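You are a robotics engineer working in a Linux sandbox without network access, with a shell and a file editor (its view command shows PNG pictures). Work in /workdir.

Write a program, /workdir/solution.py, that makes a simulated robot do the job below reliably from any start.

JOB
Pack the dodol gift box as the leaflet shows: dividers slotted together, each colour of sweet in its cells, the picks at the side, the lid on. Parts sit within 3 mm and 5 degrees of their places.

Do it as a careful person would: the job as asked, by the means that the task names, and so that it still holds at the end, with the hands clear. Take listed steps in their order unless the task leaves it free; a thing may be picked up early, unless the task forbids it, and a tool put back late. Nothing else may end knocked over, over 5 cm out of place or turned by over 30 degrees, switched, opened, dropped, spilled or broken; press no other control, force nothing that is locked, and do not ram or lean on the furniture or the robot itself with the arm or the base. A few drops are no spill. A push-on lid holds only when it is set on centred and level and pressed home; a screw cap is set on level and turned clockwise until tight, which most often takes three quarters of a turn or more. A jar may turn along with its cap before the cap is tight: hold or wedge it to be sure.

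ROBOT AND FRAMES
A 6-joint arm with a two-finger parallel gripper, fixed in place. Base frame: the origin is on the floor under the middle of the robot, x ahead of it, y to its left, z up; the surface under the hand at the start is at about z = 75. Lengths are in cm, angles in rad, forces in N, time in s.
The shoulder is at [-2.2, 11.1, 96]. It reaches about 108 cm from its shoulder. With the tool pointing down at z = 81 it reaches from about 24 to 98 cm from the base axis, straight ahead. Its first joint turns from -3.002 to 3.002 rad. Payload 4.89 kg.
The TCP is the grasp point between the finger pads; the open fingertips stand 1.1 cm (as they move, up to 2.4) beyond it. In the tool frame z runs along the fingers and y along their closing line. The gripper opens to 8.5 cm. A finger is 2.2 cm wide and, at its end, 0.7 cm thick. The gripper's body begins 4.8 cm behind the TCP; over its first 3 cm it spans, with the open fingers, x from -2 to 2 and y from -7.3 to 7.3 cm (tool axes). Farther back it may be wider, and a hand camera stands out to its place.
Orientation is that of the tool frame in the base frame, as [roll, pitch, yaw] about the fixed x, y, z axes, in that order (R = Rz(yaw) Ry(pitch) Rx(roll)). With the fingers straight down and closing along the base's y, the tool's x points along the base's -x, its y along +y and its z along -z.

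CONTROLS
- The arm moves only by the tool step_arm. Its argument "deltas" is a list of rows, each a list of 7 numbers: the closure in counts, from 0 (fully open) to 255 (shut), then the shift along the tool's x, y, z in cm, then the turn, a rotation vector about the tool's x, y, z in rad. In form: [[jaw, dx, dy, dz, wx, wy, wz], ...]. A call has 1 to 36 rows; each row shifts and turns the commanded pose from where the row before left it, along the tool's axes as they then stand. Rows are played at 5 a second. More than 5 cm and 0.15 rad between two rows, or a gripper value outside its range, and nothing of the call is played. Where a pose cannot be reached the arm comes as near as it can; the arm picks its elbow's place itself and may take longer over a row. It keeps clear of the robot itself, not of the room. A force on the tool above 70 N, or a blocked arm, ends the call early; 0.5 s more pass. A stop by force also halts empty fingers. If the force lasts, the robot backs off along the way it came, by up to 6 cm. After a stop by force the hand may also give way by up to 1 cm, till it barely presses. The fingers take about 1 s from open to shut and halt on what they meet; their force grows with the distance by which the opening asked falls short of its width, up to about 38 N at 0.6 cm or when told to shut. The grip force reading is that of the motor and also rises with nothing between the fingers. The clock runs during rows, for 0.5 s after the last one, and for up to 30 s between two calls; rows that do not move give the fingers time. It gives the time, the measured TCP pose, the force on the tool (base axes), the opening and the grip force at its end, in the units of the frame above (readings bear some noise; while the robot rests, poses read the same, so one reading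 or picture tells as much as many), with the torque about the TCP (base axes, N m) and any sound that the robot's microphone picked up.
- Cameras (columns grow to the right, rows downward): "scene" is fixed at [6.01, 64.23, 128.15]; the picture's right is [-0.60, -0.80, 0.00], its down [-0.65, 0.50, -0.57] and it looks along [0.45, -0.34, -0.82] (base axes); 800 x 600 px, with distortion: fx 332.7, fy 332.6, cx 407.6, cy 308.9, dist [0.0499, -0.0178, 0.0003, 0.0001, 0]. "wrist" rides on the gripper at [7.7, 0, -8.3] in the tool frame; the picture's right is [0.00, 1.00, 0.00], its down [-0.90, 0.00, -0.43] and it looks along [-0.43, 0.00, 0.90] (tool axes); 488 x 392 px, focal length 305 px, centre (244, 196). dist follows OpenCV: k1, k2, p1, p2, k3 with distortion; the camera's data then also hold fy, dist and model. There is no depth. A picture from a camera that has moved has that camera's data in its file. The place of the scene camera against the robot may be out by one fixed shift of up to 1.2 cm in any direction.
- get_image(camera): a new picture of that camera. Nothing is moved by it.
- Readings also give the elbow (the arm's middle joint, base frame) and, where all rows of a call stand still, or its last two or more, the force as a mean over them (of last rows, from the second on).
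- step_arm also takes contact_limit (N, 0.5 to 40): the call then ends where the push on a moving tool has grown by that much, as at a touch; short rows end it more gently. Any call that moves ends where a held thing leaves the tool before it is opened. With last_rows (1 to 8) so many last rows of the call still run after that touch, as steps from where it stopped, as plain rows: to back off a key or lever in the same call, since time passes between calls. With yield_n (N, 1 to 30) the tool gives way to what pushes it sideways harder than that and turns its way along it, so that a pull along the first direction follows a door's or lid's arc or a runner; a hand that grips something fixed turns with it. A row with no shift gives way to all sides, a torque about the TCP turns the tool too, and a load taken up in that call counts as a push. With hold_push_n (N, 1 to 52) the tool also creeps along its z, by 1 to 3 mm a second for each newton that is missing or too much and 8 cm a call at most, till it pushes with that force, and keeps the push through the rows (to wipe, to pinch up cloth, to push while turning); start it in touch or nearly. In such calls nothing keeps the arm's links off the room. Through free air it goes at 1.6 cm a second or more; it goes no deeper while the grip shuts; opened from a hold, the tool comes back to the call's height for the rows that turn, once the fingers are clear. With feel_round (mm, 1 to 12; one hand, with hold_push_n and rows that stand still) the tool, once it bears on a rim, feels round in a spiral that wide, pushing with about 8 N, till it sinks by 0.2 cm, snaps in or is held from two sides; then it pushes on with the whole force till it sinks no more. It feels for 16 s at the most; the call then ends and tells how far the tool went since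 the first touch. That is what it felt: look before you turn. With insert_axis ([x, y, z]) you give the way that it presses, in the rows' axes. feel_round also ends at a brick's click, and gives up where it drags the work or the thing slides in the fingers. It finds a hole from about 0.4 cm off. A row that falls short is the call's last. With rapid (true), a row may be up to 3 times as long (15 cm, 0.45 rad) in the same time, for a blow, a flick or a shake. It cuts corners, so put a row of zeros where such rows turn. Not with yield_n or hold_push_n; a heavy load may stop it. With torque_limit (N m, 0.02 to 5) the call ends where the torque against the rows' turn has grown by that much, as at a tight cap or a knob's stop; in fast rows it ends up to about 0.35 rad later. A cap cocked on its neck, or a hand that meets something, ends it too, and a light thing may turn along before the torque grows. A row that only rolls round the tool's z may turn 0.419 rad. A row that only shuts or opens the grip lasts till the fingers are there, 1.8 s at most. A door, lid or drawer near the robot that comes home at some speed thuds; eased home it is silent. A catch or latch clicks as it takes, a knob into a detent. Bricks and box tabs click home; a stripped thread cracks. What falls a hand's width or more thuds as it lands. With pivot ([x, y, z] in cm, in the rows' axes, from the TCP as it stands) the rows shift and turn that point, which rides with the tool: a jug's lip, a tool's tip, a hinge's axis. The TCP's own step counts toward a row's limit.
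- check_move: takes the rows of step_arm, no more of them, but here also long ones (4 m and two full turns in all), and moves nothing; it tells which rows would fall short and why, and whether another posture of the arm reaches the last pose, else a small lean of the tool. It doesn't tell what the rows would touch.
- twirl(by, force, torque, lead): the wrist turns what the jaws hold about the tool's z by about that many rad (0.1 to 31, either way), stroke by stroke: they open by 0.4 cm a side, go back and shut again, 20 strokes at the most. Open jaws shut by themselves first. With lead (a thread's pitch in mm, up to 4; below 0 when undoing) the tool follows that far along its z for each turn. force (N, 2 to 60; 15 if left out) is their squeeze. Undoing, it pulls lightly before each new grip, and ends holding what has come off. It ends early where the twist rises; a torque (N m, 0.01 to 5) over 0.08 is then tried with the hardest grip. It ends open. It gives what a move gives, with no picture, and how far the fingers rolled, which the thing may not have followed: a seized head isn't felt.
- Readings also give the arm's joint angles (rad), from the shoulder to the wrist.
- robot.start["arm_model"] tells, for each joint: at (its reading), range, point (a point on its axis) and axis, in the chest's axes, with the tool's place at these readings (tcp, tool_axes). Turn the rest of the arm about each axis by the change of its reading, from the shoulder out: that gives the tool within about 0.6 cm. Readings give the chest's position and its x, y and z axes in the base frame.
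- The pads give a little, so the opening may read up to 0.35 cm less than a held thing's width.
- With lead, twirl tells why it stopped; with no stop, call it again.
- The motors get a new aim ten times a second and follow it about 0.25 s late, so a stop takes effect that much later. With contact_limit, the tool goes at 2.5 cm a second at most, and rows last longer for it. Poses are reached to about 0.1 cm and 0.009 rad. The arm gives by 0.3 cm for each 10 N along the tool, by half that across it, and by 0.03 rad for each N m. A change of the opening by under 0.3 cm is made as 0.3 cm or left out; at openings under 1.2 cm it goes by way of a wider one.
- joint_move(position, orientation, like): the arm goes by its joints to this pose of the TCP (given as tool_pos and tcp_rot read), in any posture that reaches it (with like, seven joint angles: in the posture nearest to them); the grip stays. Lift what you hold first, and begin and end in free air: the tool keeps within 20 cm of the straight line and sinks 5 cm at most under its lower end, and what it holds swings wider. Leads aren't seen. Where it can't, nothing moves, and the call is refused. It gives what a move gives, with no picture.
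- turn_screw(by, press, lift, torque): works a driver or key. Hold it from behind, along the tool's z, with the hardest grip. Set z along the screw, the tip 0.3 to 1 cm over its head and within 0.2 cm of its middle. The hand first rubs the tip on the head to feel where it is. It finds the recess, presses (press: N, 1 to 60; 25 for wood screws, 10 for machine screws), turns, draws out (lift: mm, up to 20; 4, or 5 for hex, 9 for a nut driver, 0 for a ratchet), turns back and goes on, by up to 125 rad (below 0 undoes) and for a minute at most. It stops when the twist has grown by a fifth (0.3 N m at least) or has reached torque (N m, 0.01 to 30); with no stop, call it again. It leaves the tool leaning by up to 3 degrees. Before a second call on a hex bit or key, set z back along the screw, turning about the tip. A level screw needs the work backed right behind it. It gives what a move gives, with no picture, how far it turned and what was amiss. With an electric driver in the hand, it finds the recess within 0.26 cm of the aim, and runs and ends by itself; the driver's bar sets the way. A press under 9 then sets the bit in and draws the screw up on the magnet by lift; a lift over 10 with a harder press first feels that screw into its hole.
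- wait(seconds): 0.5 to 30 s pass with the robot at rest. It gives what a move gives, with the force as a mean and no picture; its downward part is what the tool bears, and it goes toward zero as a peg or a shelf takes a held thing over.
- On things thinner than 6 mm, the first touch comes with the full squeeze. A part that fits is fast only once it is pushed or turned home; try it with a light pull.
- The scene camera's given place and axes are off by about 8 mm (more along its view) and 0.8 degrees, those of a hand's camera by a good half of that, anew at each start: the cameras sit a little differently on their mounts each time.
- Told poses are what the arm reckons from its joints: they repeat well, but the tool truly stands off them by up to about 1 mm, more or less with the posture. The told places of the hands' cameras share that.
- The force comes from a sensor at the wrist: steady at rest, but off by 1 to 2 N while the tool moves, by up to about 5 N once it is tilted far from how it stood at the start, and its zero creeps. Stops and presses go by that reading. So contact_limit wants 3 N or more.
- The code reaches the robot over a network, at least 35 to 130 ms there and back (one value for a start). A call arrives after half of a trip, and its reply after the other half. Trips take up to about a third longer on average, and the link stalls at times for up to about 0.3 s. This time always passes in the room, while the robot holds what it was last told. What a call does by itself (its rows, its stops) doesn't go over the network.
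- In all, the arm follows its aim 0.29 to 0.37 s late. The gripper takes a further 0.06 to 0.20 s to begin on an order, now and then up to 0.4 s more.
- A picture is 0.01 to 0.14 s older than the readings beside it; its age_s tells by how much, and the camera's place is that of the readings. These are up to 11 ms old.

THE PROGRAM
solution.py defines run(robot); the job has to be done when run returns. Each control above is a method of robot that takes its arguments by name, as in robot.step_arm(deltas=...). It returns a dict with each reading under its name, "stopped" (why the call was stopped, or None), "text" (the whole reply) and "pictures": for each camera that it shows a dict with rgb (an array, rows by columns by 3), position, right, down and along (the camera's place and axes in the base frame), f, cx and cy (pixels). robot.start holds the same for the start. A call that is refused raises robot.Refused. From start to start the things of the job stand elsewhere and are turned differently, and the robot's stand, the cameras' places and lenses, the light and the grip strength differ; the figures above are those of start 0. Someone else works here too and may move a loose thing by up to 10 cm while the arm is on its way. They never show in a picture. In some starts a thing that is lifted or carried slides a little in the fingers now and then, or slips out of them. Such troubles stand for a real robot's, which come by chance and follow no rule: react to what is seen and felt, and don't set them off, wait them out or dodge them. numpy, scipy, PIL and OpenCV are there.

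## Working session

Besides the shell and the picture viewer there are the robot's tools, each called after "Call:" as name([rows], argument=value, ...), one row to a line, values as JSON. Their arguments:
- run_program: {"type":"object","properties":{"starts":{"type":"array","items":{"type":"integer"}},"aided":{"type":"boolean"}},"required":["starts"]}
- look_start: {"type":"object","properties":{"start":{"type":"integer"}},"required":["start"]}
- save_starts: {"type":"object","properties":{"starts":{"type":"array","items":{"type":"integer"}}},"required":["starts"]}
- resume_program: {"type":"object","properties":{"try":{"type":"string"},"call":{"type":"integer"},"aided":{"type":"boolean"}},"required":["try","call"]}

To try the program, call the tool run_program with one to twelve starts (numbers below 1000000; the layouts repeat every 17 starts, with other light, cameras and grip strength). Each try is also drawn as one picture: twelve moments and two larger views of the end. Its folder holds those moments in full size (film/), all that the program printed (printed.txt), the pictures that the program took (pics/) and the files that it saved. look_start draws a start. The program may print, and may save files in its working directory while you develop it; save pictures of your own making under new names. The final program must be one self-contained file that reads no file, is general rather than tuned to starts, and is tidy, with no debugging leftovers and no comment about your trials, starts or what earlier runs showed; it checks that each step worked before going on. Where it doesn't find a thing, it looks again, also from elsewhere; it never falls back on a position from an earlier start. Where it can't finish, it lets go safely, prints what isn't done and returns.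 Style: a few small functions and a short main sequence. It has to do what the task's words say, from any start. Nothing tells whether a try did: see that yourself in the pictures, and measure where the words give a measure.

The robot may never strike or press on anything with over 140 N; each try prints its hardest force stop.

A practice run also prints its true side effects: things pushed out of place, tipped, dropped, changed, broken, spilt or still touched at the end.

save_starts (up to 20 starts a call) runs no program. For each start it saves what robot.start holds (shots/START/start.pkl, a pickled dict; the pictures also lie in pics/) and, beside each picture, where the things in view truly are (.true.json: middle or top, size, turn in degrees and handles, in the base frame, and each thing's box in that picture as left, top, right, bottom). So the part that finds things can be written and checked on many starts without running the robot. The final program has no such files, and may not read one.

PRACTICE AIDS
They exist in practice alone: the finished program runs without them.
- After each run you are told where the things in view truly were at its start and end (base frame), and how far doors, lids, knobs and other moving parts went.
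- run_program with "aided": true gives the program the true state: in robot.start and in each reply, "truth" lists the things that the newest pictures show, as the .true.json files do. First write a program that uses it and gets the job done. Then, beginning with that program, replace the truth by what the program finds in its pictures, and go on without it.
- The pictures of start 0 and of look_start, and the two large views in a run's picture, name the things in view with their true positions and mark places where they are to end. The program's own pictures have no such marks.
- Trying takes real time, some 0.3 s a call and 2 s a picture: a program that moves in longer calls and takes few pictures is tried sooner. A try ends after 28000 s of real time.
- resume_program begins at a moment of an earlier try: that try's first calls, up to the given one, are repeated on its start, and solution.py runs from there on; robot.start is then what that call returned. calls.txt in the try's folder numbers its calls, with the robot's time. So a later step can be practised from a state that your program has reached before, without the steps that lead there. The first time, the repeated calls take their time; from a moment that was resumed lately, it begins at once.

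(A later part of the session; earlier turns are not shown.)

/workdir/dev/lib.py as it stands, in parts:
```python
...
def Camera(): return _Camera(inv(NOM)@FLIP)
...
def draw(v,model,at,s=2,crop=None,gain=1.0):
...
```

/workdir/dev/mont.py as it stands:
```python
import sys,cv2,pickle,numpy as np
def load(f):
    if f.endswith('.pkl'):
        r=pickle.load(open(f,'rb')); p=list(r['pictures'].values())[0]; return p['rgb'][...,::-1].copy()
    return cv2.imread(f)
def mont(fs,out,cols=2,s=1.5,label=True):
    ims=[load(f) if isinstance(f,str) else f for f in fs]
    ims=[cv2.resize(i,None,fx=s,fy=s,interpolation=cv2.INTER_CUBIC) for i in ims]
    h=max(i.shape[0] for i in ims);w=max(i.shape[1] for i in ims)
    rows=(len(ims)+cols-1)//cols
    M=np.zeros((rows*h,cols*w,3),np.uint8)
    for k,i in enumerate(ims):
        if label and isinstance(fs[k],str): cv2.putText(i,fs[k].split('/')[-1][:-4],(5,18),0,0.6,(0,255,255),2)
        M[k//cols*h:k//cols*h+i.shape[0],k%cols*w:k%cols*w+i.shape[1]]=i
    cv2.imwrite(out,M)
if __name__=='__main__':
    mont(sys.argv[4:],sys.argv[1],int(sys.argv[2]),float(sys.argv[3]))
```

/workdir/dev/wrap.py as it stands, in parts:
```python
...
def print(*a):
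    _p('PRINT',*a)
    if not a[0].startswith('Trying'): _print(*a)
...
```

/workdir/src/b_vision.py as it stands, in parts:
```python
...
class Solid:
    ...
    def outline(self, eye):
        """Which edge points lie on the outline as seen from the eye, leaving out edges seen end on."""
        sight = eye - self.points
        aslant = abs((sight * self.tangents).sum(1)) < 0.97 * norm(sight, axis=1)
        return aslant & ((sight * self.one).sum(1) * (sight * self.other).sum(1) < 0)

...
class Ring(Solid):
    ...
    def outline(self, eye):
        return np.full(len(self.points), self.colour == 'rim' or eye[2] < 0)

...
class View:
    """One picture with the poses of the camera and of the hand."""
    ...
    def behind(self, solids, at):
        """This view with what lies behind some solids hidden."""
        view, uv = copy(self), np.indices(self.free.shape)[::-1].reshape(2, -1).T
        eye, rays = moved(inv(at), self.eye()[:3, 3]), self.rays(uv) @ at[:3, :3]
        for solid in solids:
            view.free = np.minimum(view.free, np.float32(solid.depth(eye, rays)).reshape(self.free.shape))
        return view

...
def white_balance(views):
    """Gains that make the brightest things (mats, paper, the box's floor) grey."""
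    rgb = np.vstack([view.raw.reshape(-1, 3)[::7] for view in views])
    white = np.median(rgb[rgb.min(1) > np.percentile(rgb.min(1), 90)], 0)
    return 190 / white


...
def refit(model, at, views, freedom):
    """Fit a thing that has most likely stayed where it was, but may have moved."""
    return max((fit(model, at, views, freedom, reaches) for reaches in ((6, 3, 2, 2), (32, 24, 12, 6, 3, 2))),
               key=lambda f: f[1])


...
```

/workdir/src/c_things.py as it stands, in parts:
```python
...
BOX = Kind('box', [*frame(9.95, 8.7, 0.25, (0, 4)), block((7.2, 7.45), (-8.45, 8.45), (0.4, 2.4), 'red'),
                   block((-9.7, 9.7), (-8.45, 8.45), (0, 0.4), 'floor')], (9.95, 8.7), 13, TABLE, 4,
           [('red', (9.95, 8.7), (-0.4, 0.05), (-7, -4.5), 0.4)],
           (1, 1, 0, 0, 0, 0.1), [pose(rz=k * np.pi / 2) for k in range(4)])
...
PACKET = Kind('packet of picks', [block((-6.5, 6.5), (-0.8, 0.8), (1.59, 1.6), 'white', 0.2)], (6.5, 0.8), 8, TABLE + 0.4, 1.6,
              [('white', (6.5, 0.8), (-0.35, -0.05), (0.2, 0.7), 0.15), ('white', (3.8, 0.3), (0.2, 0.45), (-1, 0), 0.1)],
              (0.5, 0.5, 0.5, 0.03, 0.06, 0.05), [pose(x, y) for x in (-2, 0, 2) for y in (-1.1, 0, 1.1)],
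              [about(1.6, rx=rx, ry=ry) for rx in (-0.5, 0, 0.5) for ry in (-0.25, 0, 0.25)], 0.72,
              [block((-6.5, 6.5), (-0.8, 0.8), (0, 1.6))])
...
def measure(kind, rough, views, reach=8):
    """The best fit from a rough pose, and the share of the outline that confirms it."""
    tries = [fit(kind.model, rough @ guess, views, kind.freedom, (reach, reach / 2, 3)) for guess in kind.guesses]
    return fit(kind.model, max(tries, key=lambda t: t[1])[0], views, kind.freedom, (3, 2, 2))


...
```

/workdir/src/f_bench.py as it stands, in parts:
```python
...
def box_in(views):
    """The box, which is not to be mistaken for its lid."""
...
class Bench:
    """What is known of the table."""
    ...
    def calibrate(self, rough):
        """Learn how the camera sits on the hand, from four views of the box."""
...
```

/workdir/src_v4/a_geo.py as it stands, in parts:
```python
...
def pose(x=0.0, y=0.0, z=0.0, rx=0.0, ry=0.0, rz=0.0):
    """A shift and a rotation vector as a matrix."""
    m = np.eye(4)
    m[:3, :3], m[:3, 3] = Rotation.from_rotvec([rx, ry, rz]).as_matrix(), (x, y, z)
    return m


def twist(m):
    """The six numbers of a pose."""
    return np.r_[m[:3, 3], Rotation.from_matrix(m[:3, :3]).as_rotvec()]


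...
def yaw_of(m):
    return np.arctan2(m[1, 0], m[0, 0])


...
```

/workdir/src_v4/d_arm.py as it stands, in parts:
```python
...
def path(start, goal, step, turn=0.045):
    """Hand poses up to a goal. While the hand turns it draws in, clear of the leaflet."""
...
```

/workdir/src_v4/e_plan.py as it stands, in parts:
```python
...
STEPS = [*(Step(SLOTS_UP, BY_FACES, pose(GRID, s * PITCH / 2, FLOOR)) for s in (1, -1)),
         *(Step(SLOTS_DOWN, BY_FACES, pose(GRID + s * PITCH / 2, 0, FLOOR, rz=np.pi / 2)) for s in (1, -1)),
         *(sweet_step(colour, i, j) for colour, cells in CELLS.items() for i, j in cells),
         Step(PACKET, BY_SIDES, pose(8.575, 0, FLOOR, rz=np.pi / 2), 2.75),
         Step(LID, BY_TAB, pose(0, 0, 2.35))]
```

View /workdir/v.png

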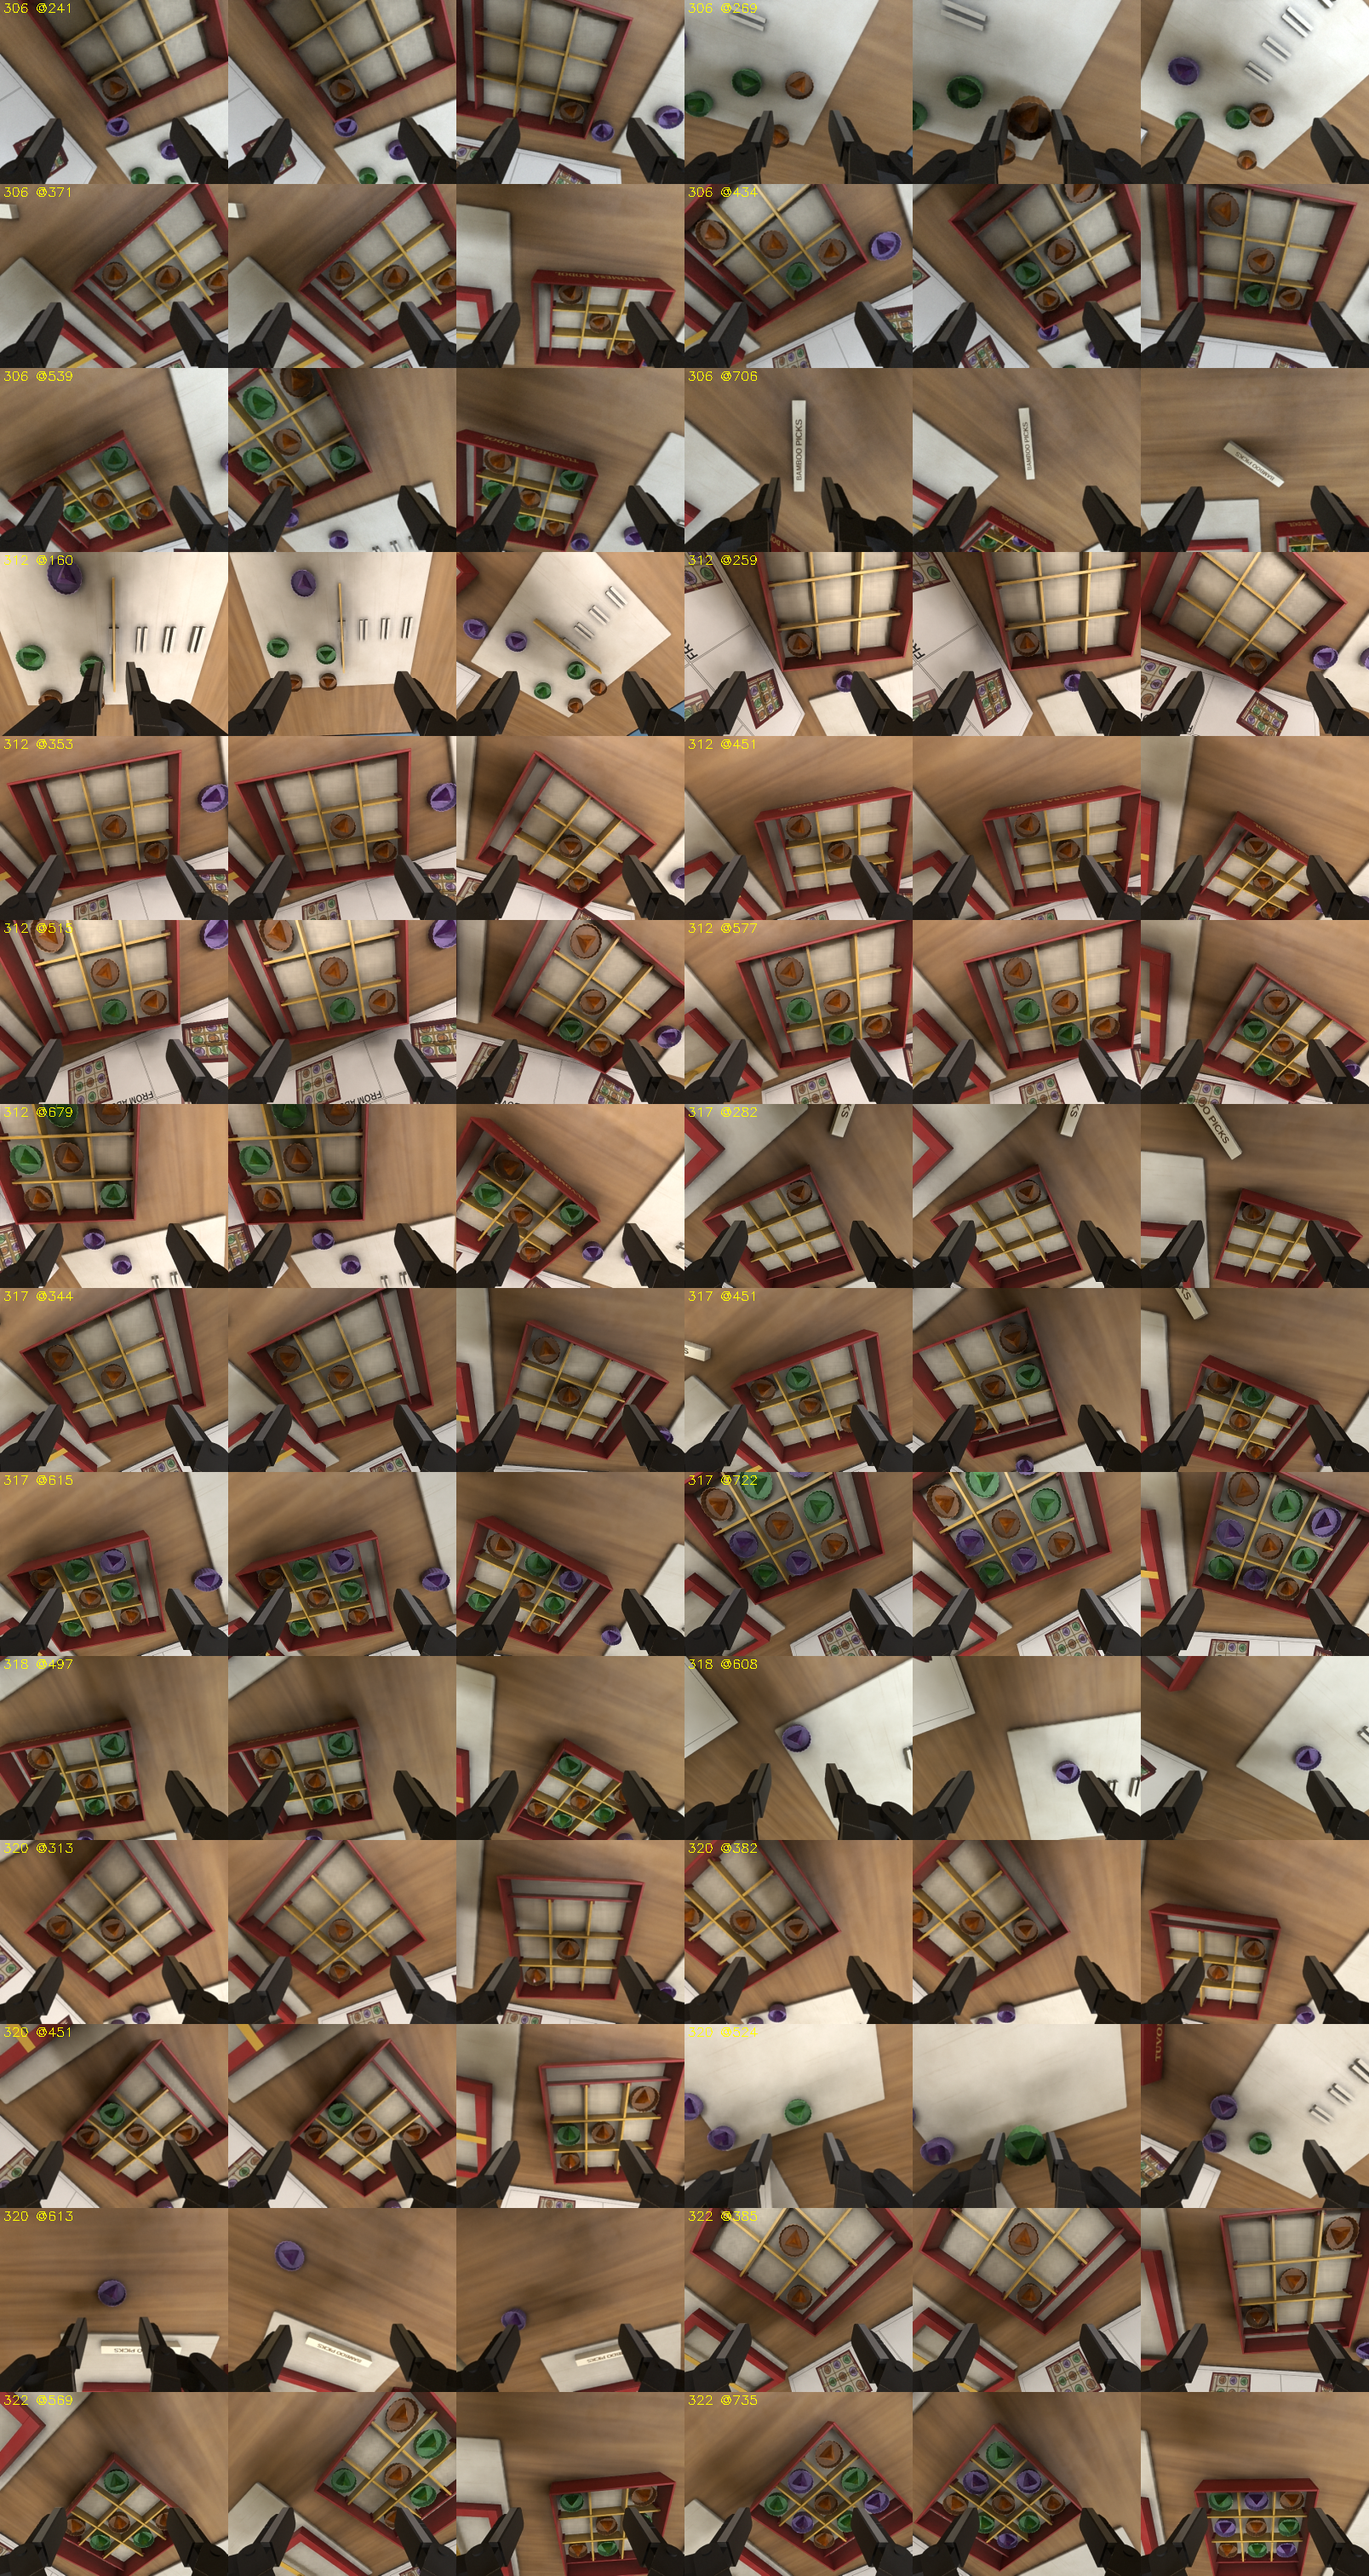

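```bash
cd /workdir && cmp solution.py dev/final_v2.py && echo same && wc -l solution.py && grep -nE "open\(|pickle|imwrite|truth|\.save\(" solution.py; ls; ls -d */048* 048* 2>/dev/null | head -20
```

```text
same
1301 solution.py
dev
layouts.txt
log.txt
m0.png
m12.png
m6.png
mk.sh
pics
runs
shots
solution.py
src
src_v1
src_v2
src_v3
src_v4
start0
v.png
v1.png
v2.png
v3.png
runs/048_start316
runs/048_start317
runs/048_start318
runs/048_start319
runs/048_start320
runs/048_start321
runs/048_start322
```

```bash
cd /workdir/dev && cat t63.py && OMP_NUM_THREADS=1 timeout 500 python3 t63.py 048_start319
```

```text
from lib import *
import json,types
ims=[]
for name in sys.argv[1:]:
    fs=sorted(glob.glob(f'/workdir/runs/{name}/pics/*_wrist.png'),key=lambda f:int(os.path.basename(f).split('_')[0]))[1:]
    cam=Camera()
    def load(f):
        p=json.load(open(f[:-4]+'.json')); p['rgb']=cv2.imread(f)[...,::-1]; return View(p,8.5,cam)
    first=[load(f) for f in fs[:6]]; cam.gain=white_balance(first); it=iter(fs[6:10])
    b=Bench(types.SimpleNamespace(camera=cam,go=lambda m:None,look=lambda:load(next(it)))); b.calibrate(box_in(first))
    views=[load(f) for f in fs[-12:-9]]
    box=box_in(views[1:2]); box=min((box,box@pose(rz=np.pi)),key=lambda m:abs(wrap(yaw_of(m)-yaw_of(b.box)))); box,s=refit(BOX.model,box,views,(.5,.5,0,0,0,.03))
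    st=STEPS[13]; at,sure=measure(PACKET,box@st.place,[v.behind(BOX.model,box) for v in views],6); t=twist(inv(box@st.place)@at)
    print(name,'box',box[:2,3].round(1),round(s,2),'packet sure',round(sure,2),'off cm',t[:3].round(2),'deg',np.degrees(t[3:]).round(1))
    v=max(views,key=lambda v:len(outline(PACKET.model,at,v.behind(BOX.model,box))[0])); ims.append(draw(v,PACKET.model,box@st.place,2,crop=120))
cv2.imwrite('/workdir/v.png',np.hstack(ims))
048_start319 box [58.9 14.1] 0.35 packet sure 0.48 off cm [ 1.58 -0.09 -0.56] deg [ 0.1 -0.7  0.3]
```

View /workdir/v.png

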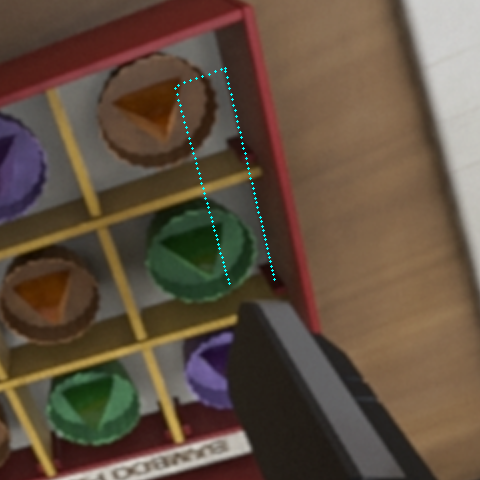

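```bash
cd /workdir && ls runs/048_start319 && cat runs/048_start319/printed.txt | tail -30 && ls runs/048_start319/pics/*_wrist.png | sort -V | tail -20 && tail -40 runs/048_start319/calls.txt | cut -c1-200; ls dev
```

```text
calls.txt
film
film.png
pics
printed.txt
solution.py
The box is packed.
runs/048_start319/pics/856_wrist.png
runs/048_start319/pics/859_wrist.png
runs/048_start319/pics/862_wrist.png
runs/048_start319/pics/865_wrist.png
runs/048_start319/pics/868_wrist.png
runs/048_start319/pics/871_wrist.png
runs/048_start319/pics/874_wrist.png
runs/048_start319/pics/877_wrist.png
runs/048_start319/pics/887_wrist.png
runs/048_start319/pics/890_wrist.png
runs/048_start319/pics/893_wrist.png
runs/048_start319/pics/897_wrist.png
runs/048_start319/pics/900_wrist.png
runs/048_start319/pics/903_wrist.png
runs/048_start319/pics/906_wrist.png
runs/048_start319/pics/912_wrist.png
runs/048_start319/pics/914_wrist.png
runs/048_start319/pics/926_wrist.png
runs/048_start319/pics/929_wrist.png
runs/048_start319/pics/932_wrist.png
838 1607.5 s get_image
839 1617.0 s check_move
840 1620.4 s step_arm
841 1620.5 s get_image
842 1620.7 s check_move
843 1623.7 s step_arm
844 1623.8 s get_image
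845 1623.9 s check_move
846 1627.0 s step_arm
847 1627.1 s get_image
848 1631.7 s check_move
849 1637.7 s step_arm
850 1637.8 s get_image
851 1639.4 s step_arm
852 1641.2 s step_arm
853 1644.4 s step_arm
854 1646.0 s step_arm
855 1648.4 s step_arm
856 1648.5 s get_image
857 1656.0 s step_arm
858 1656.2 s get_image
859 1657.9 s step_arm
860 1660.0 s step_arm
861 1661.8 s step_arm
862 1663.6 s step_arm
863 1665.6 s step_arm
864 1667.2 s step_arm
865 1668.8 s step_arm
866 1670.1 s step_arm
867 1671.9 s step_arm
868 1672.0 s check_move
869 1674.3 s step_arm
870 1674.4 s get_image
871 1674.5 s check_move
872 1677.5 s step_arm
873 1677.7 s get_image
874 1677.8 s check_move
875 1680.8 s step_arm
876 1681.0 s get_image
877 1686.8 s step_arm
base.py
boxfit.py
cal.pkl
cal0.npy
cal1.py
db.py
e047.py
e048.py
ed.py
ends.py
fake.py
final_v1.py
final_v2.py
fit0.py
geo.py
lg.py
lib.py
m1.py
m2.py
mont.py
o1.txt
o2.txt
o3.txt
only4.py
rect.py
rounds.py
sh.sh
st.py
stop4.py
sum.py
t.py
t1.py
t10.py
t11.py
t12.py
t13.py
t14.py
t15.py
t16.py
t17.py
t18.py
t19.py
t2.py
t20.py
t21.py
t22.py
t23.py
t24.py
t25.py
t26.py
t27.py
t28.py
t29.py
t3.py
t30.py
t31.py
t32.py
t33.py
t34.py
t35.py
t36.py
t37.py
t38.py
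t39.py
t4.py
t40.py
t41.py
t42.py
t43.py
t44.py
t45.py
t46.py
t47.py
t48.py
t49.py
t5.py
t50.py
t51.py
t52.py
t53.py
t54.py
t55.py
t56.py
t57.py
t58.py
t58_0.txt
t58_1.txt
t59.py
t6.py
t60.py
t60_0.pkl
t60_0.txt
t60_1.pkl
t60_1.txt
t61.py
t61_0.txt
t61_1.txt
t62.py
t63.py
t64.py
t7.py
t8.py
t9.py
verdict.py
wrap.py
x1.py
x10.py
x11.py
x12.py
x13.py
x14.py
x15.py
x16.py
x17.py
x18.py
x19.py
x2.py
x20.py
x21.py
x22.py
x23.py
x3.py
x4.py
x5.py
x6.py
x7.py
x8.py
x9.py
```

```bash
cd /workdir/dev && grep -n -A22 "319" e048.py | head -60; cat ends.py | head -60; python3 e048.py 2>&1 | tail -20
```

```text
5:319 59.6 14.7 -8,58.8 17.7 172,58.0 12.1 173,61.2 14.5 -98,55.6 15.3 -98,63.2 8.5 -8,58.4 14.9 114,53.4 21.3 115,52.0 10.0 -126,64.0 14.1 -127,59.2 20.6 114,57.6 9.2 113,52.6 15.6 -127,64.8 19.9 -129,68.1 13.8 -96,59.6 14.8 -8
6-320 60.5 19.4 -165,62.4 17.0 -165,61.0 22.5 -165,58.9 19.0 -75,64.4 20.5 -75,54.8 23.8 -45,61.7 19.7 -46,68.8 15.6 76,65.8 26.7 75,56.2 18.2 73,63.1 14.2 -46,60.3 25.2 -162,67.3 21.1 -44,57.7 12.7 -45,52.2 17.2 105,60.6 19.4 15
7-321 58.4 19.8 -81,60.9 21.5 -81,55.4 20.6 -81,58.6 18.2 -171,57.7 23.9 -171,53.5 14.6 -83,58.2 21.0 40,62.9 27.5 39,51.7 25.7 -81,59.1 15.4 -81,63.8 21.9 -83,52.6 20.1 162,57.4 26.6 -80,64.7 16.3 -81,59.7 11.2 -171,58.3 19.7 99
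8-322 74.2 11.8 10,72.5 14.4 -170,73.5 8.9 -170,75.8 12.1 100,70.2 11.1 100,79.6 7.0 132,73.1 11.5 -112,66.4 16.2 10,68.4 4.9 -109,78.6 12.7 -111,72.0 17.3 10,74.1 6.1 -109,67.4 10.6 132,77.6 18.2 10,82.6 13.4 100,74.3 11.8 10''')
"""judge pasted end truths: lines 'N | ...truly, at the end...' on stdin"""
import sys,re
from verdict import judge
for l in sys.stdin:
    T=[dict(name=a.strip(),centre=eval(b),yaw=float(c)) for a,b,c in re.findall(r'([a-z ]+) middle (\[.*?\]), turned (\S+) degrees',l.split('):')[-1])]
    if T: print(l[:6],judge(T))
316 worst 0.18 cm 3 deg OK
317 worst 0.14 cm 3 deg OK
318 worst 0.22 cm 3 deg OK
319 worst 0.29 cm 3 deg #13(d0.29 z0.0 y2 t0)
320 worst 0.13 cm 3 deg OK
321 worst 0.14 cm 3 deg OK
322 worst 0.20 cm 2 deg OK
```

```bash
cd /workdir && python3 dev/mont.py v.png 4 1 $(ls runs/048_start319/pics/*_wrist.png | sort -V | tail -16 | head -12)
```

```text
(no output)
```

View /workdir/v.png

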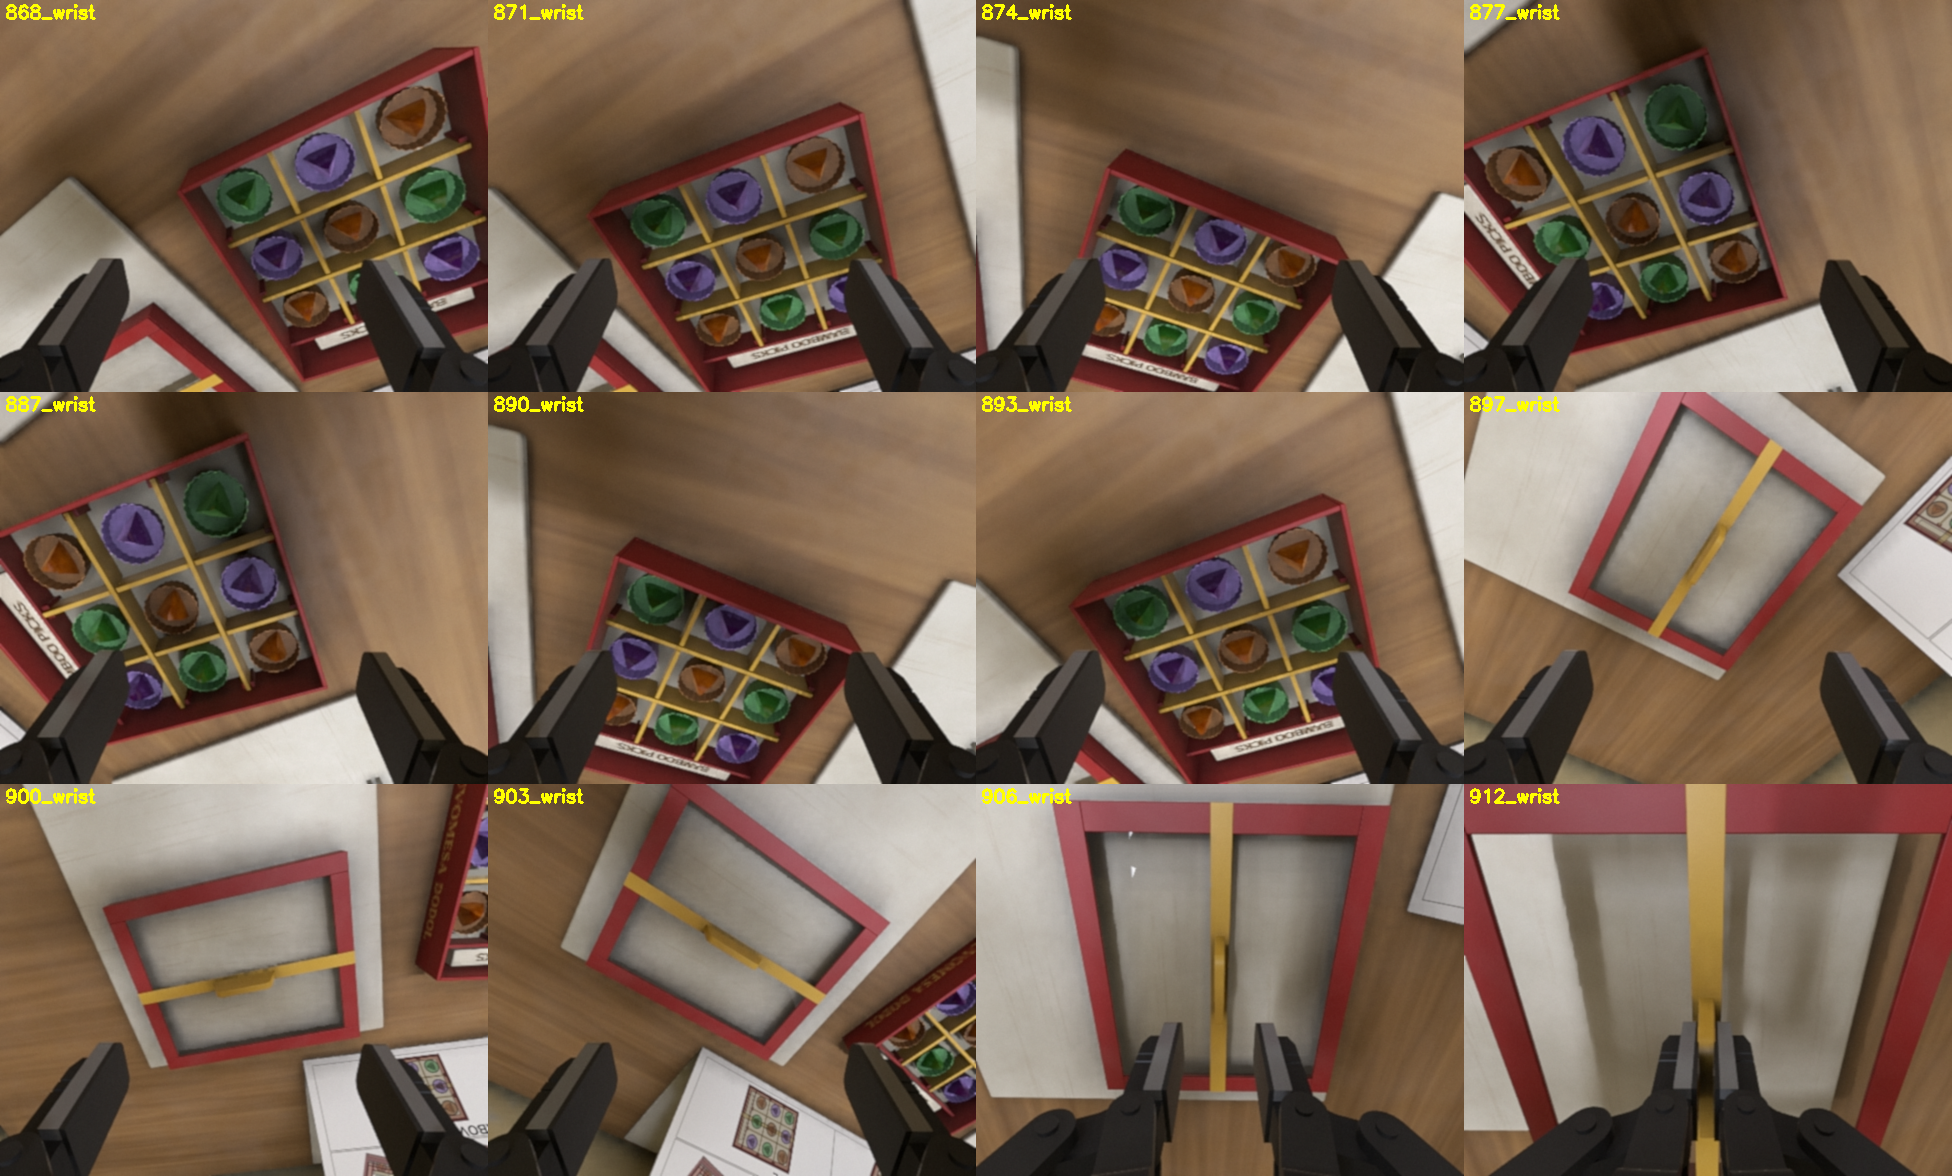

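```bash
cd /workdir/dev && cat > t65.py <<'E'
from lib import *
import json,types,re
rows={l.split()[0]:l for f in ('e047.py','e048.py') for l in (re.sub(r"^.*'''(?=\d)","",x) for x in open(f)) if re.match(r'\d{3} ',l)}
ims=[]
for name in sys.argv[1:]:
    x,y,yaw=map(float,rows[name[-3:]].split(',')[0].split()[1:4])
    fs=sorted(glob.glob(f'/workdir/runs/{name}/pics/*_wrist.png'),key=lambda f:int(os.path.basename(f).split('_')[0]))[1:]
    cam=Camera()
    def load(f):
        p=json.load(open(f[:-4]+'.json')); p['rgb']=cv2.imread(f)[...,::-1]; return View(p,8.5,cam)
    first=[load(f) for f in fs[:6]]; cam.gain=white_balance(first); it=iter(fs[6:10])
    b=Bench(types.SimpleNamespace(camera=cam,go=lambda m:None,look=lambda:load(next(it)))); b.calibrate(box_in(first))
    views=[load(f) for f in fs[-12:-9]]
    box=pose(rz=np.radians(yaw)); box[:3,3]=[x,y,b.box[2,3]]
    for r in (1.5,.5): box,s=refit(BOX.model,box,views,(r,r,0,0,0,.06*r))
    st=STEPS[13]; at,sure=measure(PACKET,box@st.place,[v.behind(BOX.model,box) for v in views],6); t=twist(inv(box@st.place)@at)
    print(name,'true box',x,y,yaw,'fit',box[:2,3].round(2),round(np.degrees(yaw_of(box)),1),round(s,2),'packet sure',round(sure,2),'off cm',t[:3].round(2),'deg',np.degrees(t[3:]).round(1))
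    v=max(views,key=lambda v:len(outline(PACKET.model,at,v.behind(BOX.model,box))[0])); ims.append(draw(v,PACKET.model,box@st.place,2,crop=120))
cv2.imwrite('/workdir/v.png',np.hstack(ims))
E
OMP_NUM_THREADS=1 timeout 550 python3 t65.py 048_start319 047_start307 047_start309 047_start314
```

```text
048_start319 true box 59.6 14.7 -8.0 fit [60.27 15.19] -7.2 0.75 packet sure 0.86 off cm [0.31 0.42 0.35] deg [ 2.9  2.7 -3.4]
047_start307 true box 62.4 12.8 -173.0 fit [62.16 12.33] -173.3 0.87 packet sure 0.93 off cm [-0.    0.04 -0.03] deg [2.4 0.3 0.4]
047_start309 true box 77.4 5.9 179.0 fit [77.13  5.44] 178.9 0.77 packet sure 0.97 off cm [ 0.03 -0.02  0.02] deg [-0.8 -0.1  0.1]
047_start314 true box 68.3 19.4 158.0 fit [67.65 19.23] 157.7 0.8 packet sure 0.95 off cm [0.06 0.13 0.06] deg [ 2.9 -0.3 -0. ]
```

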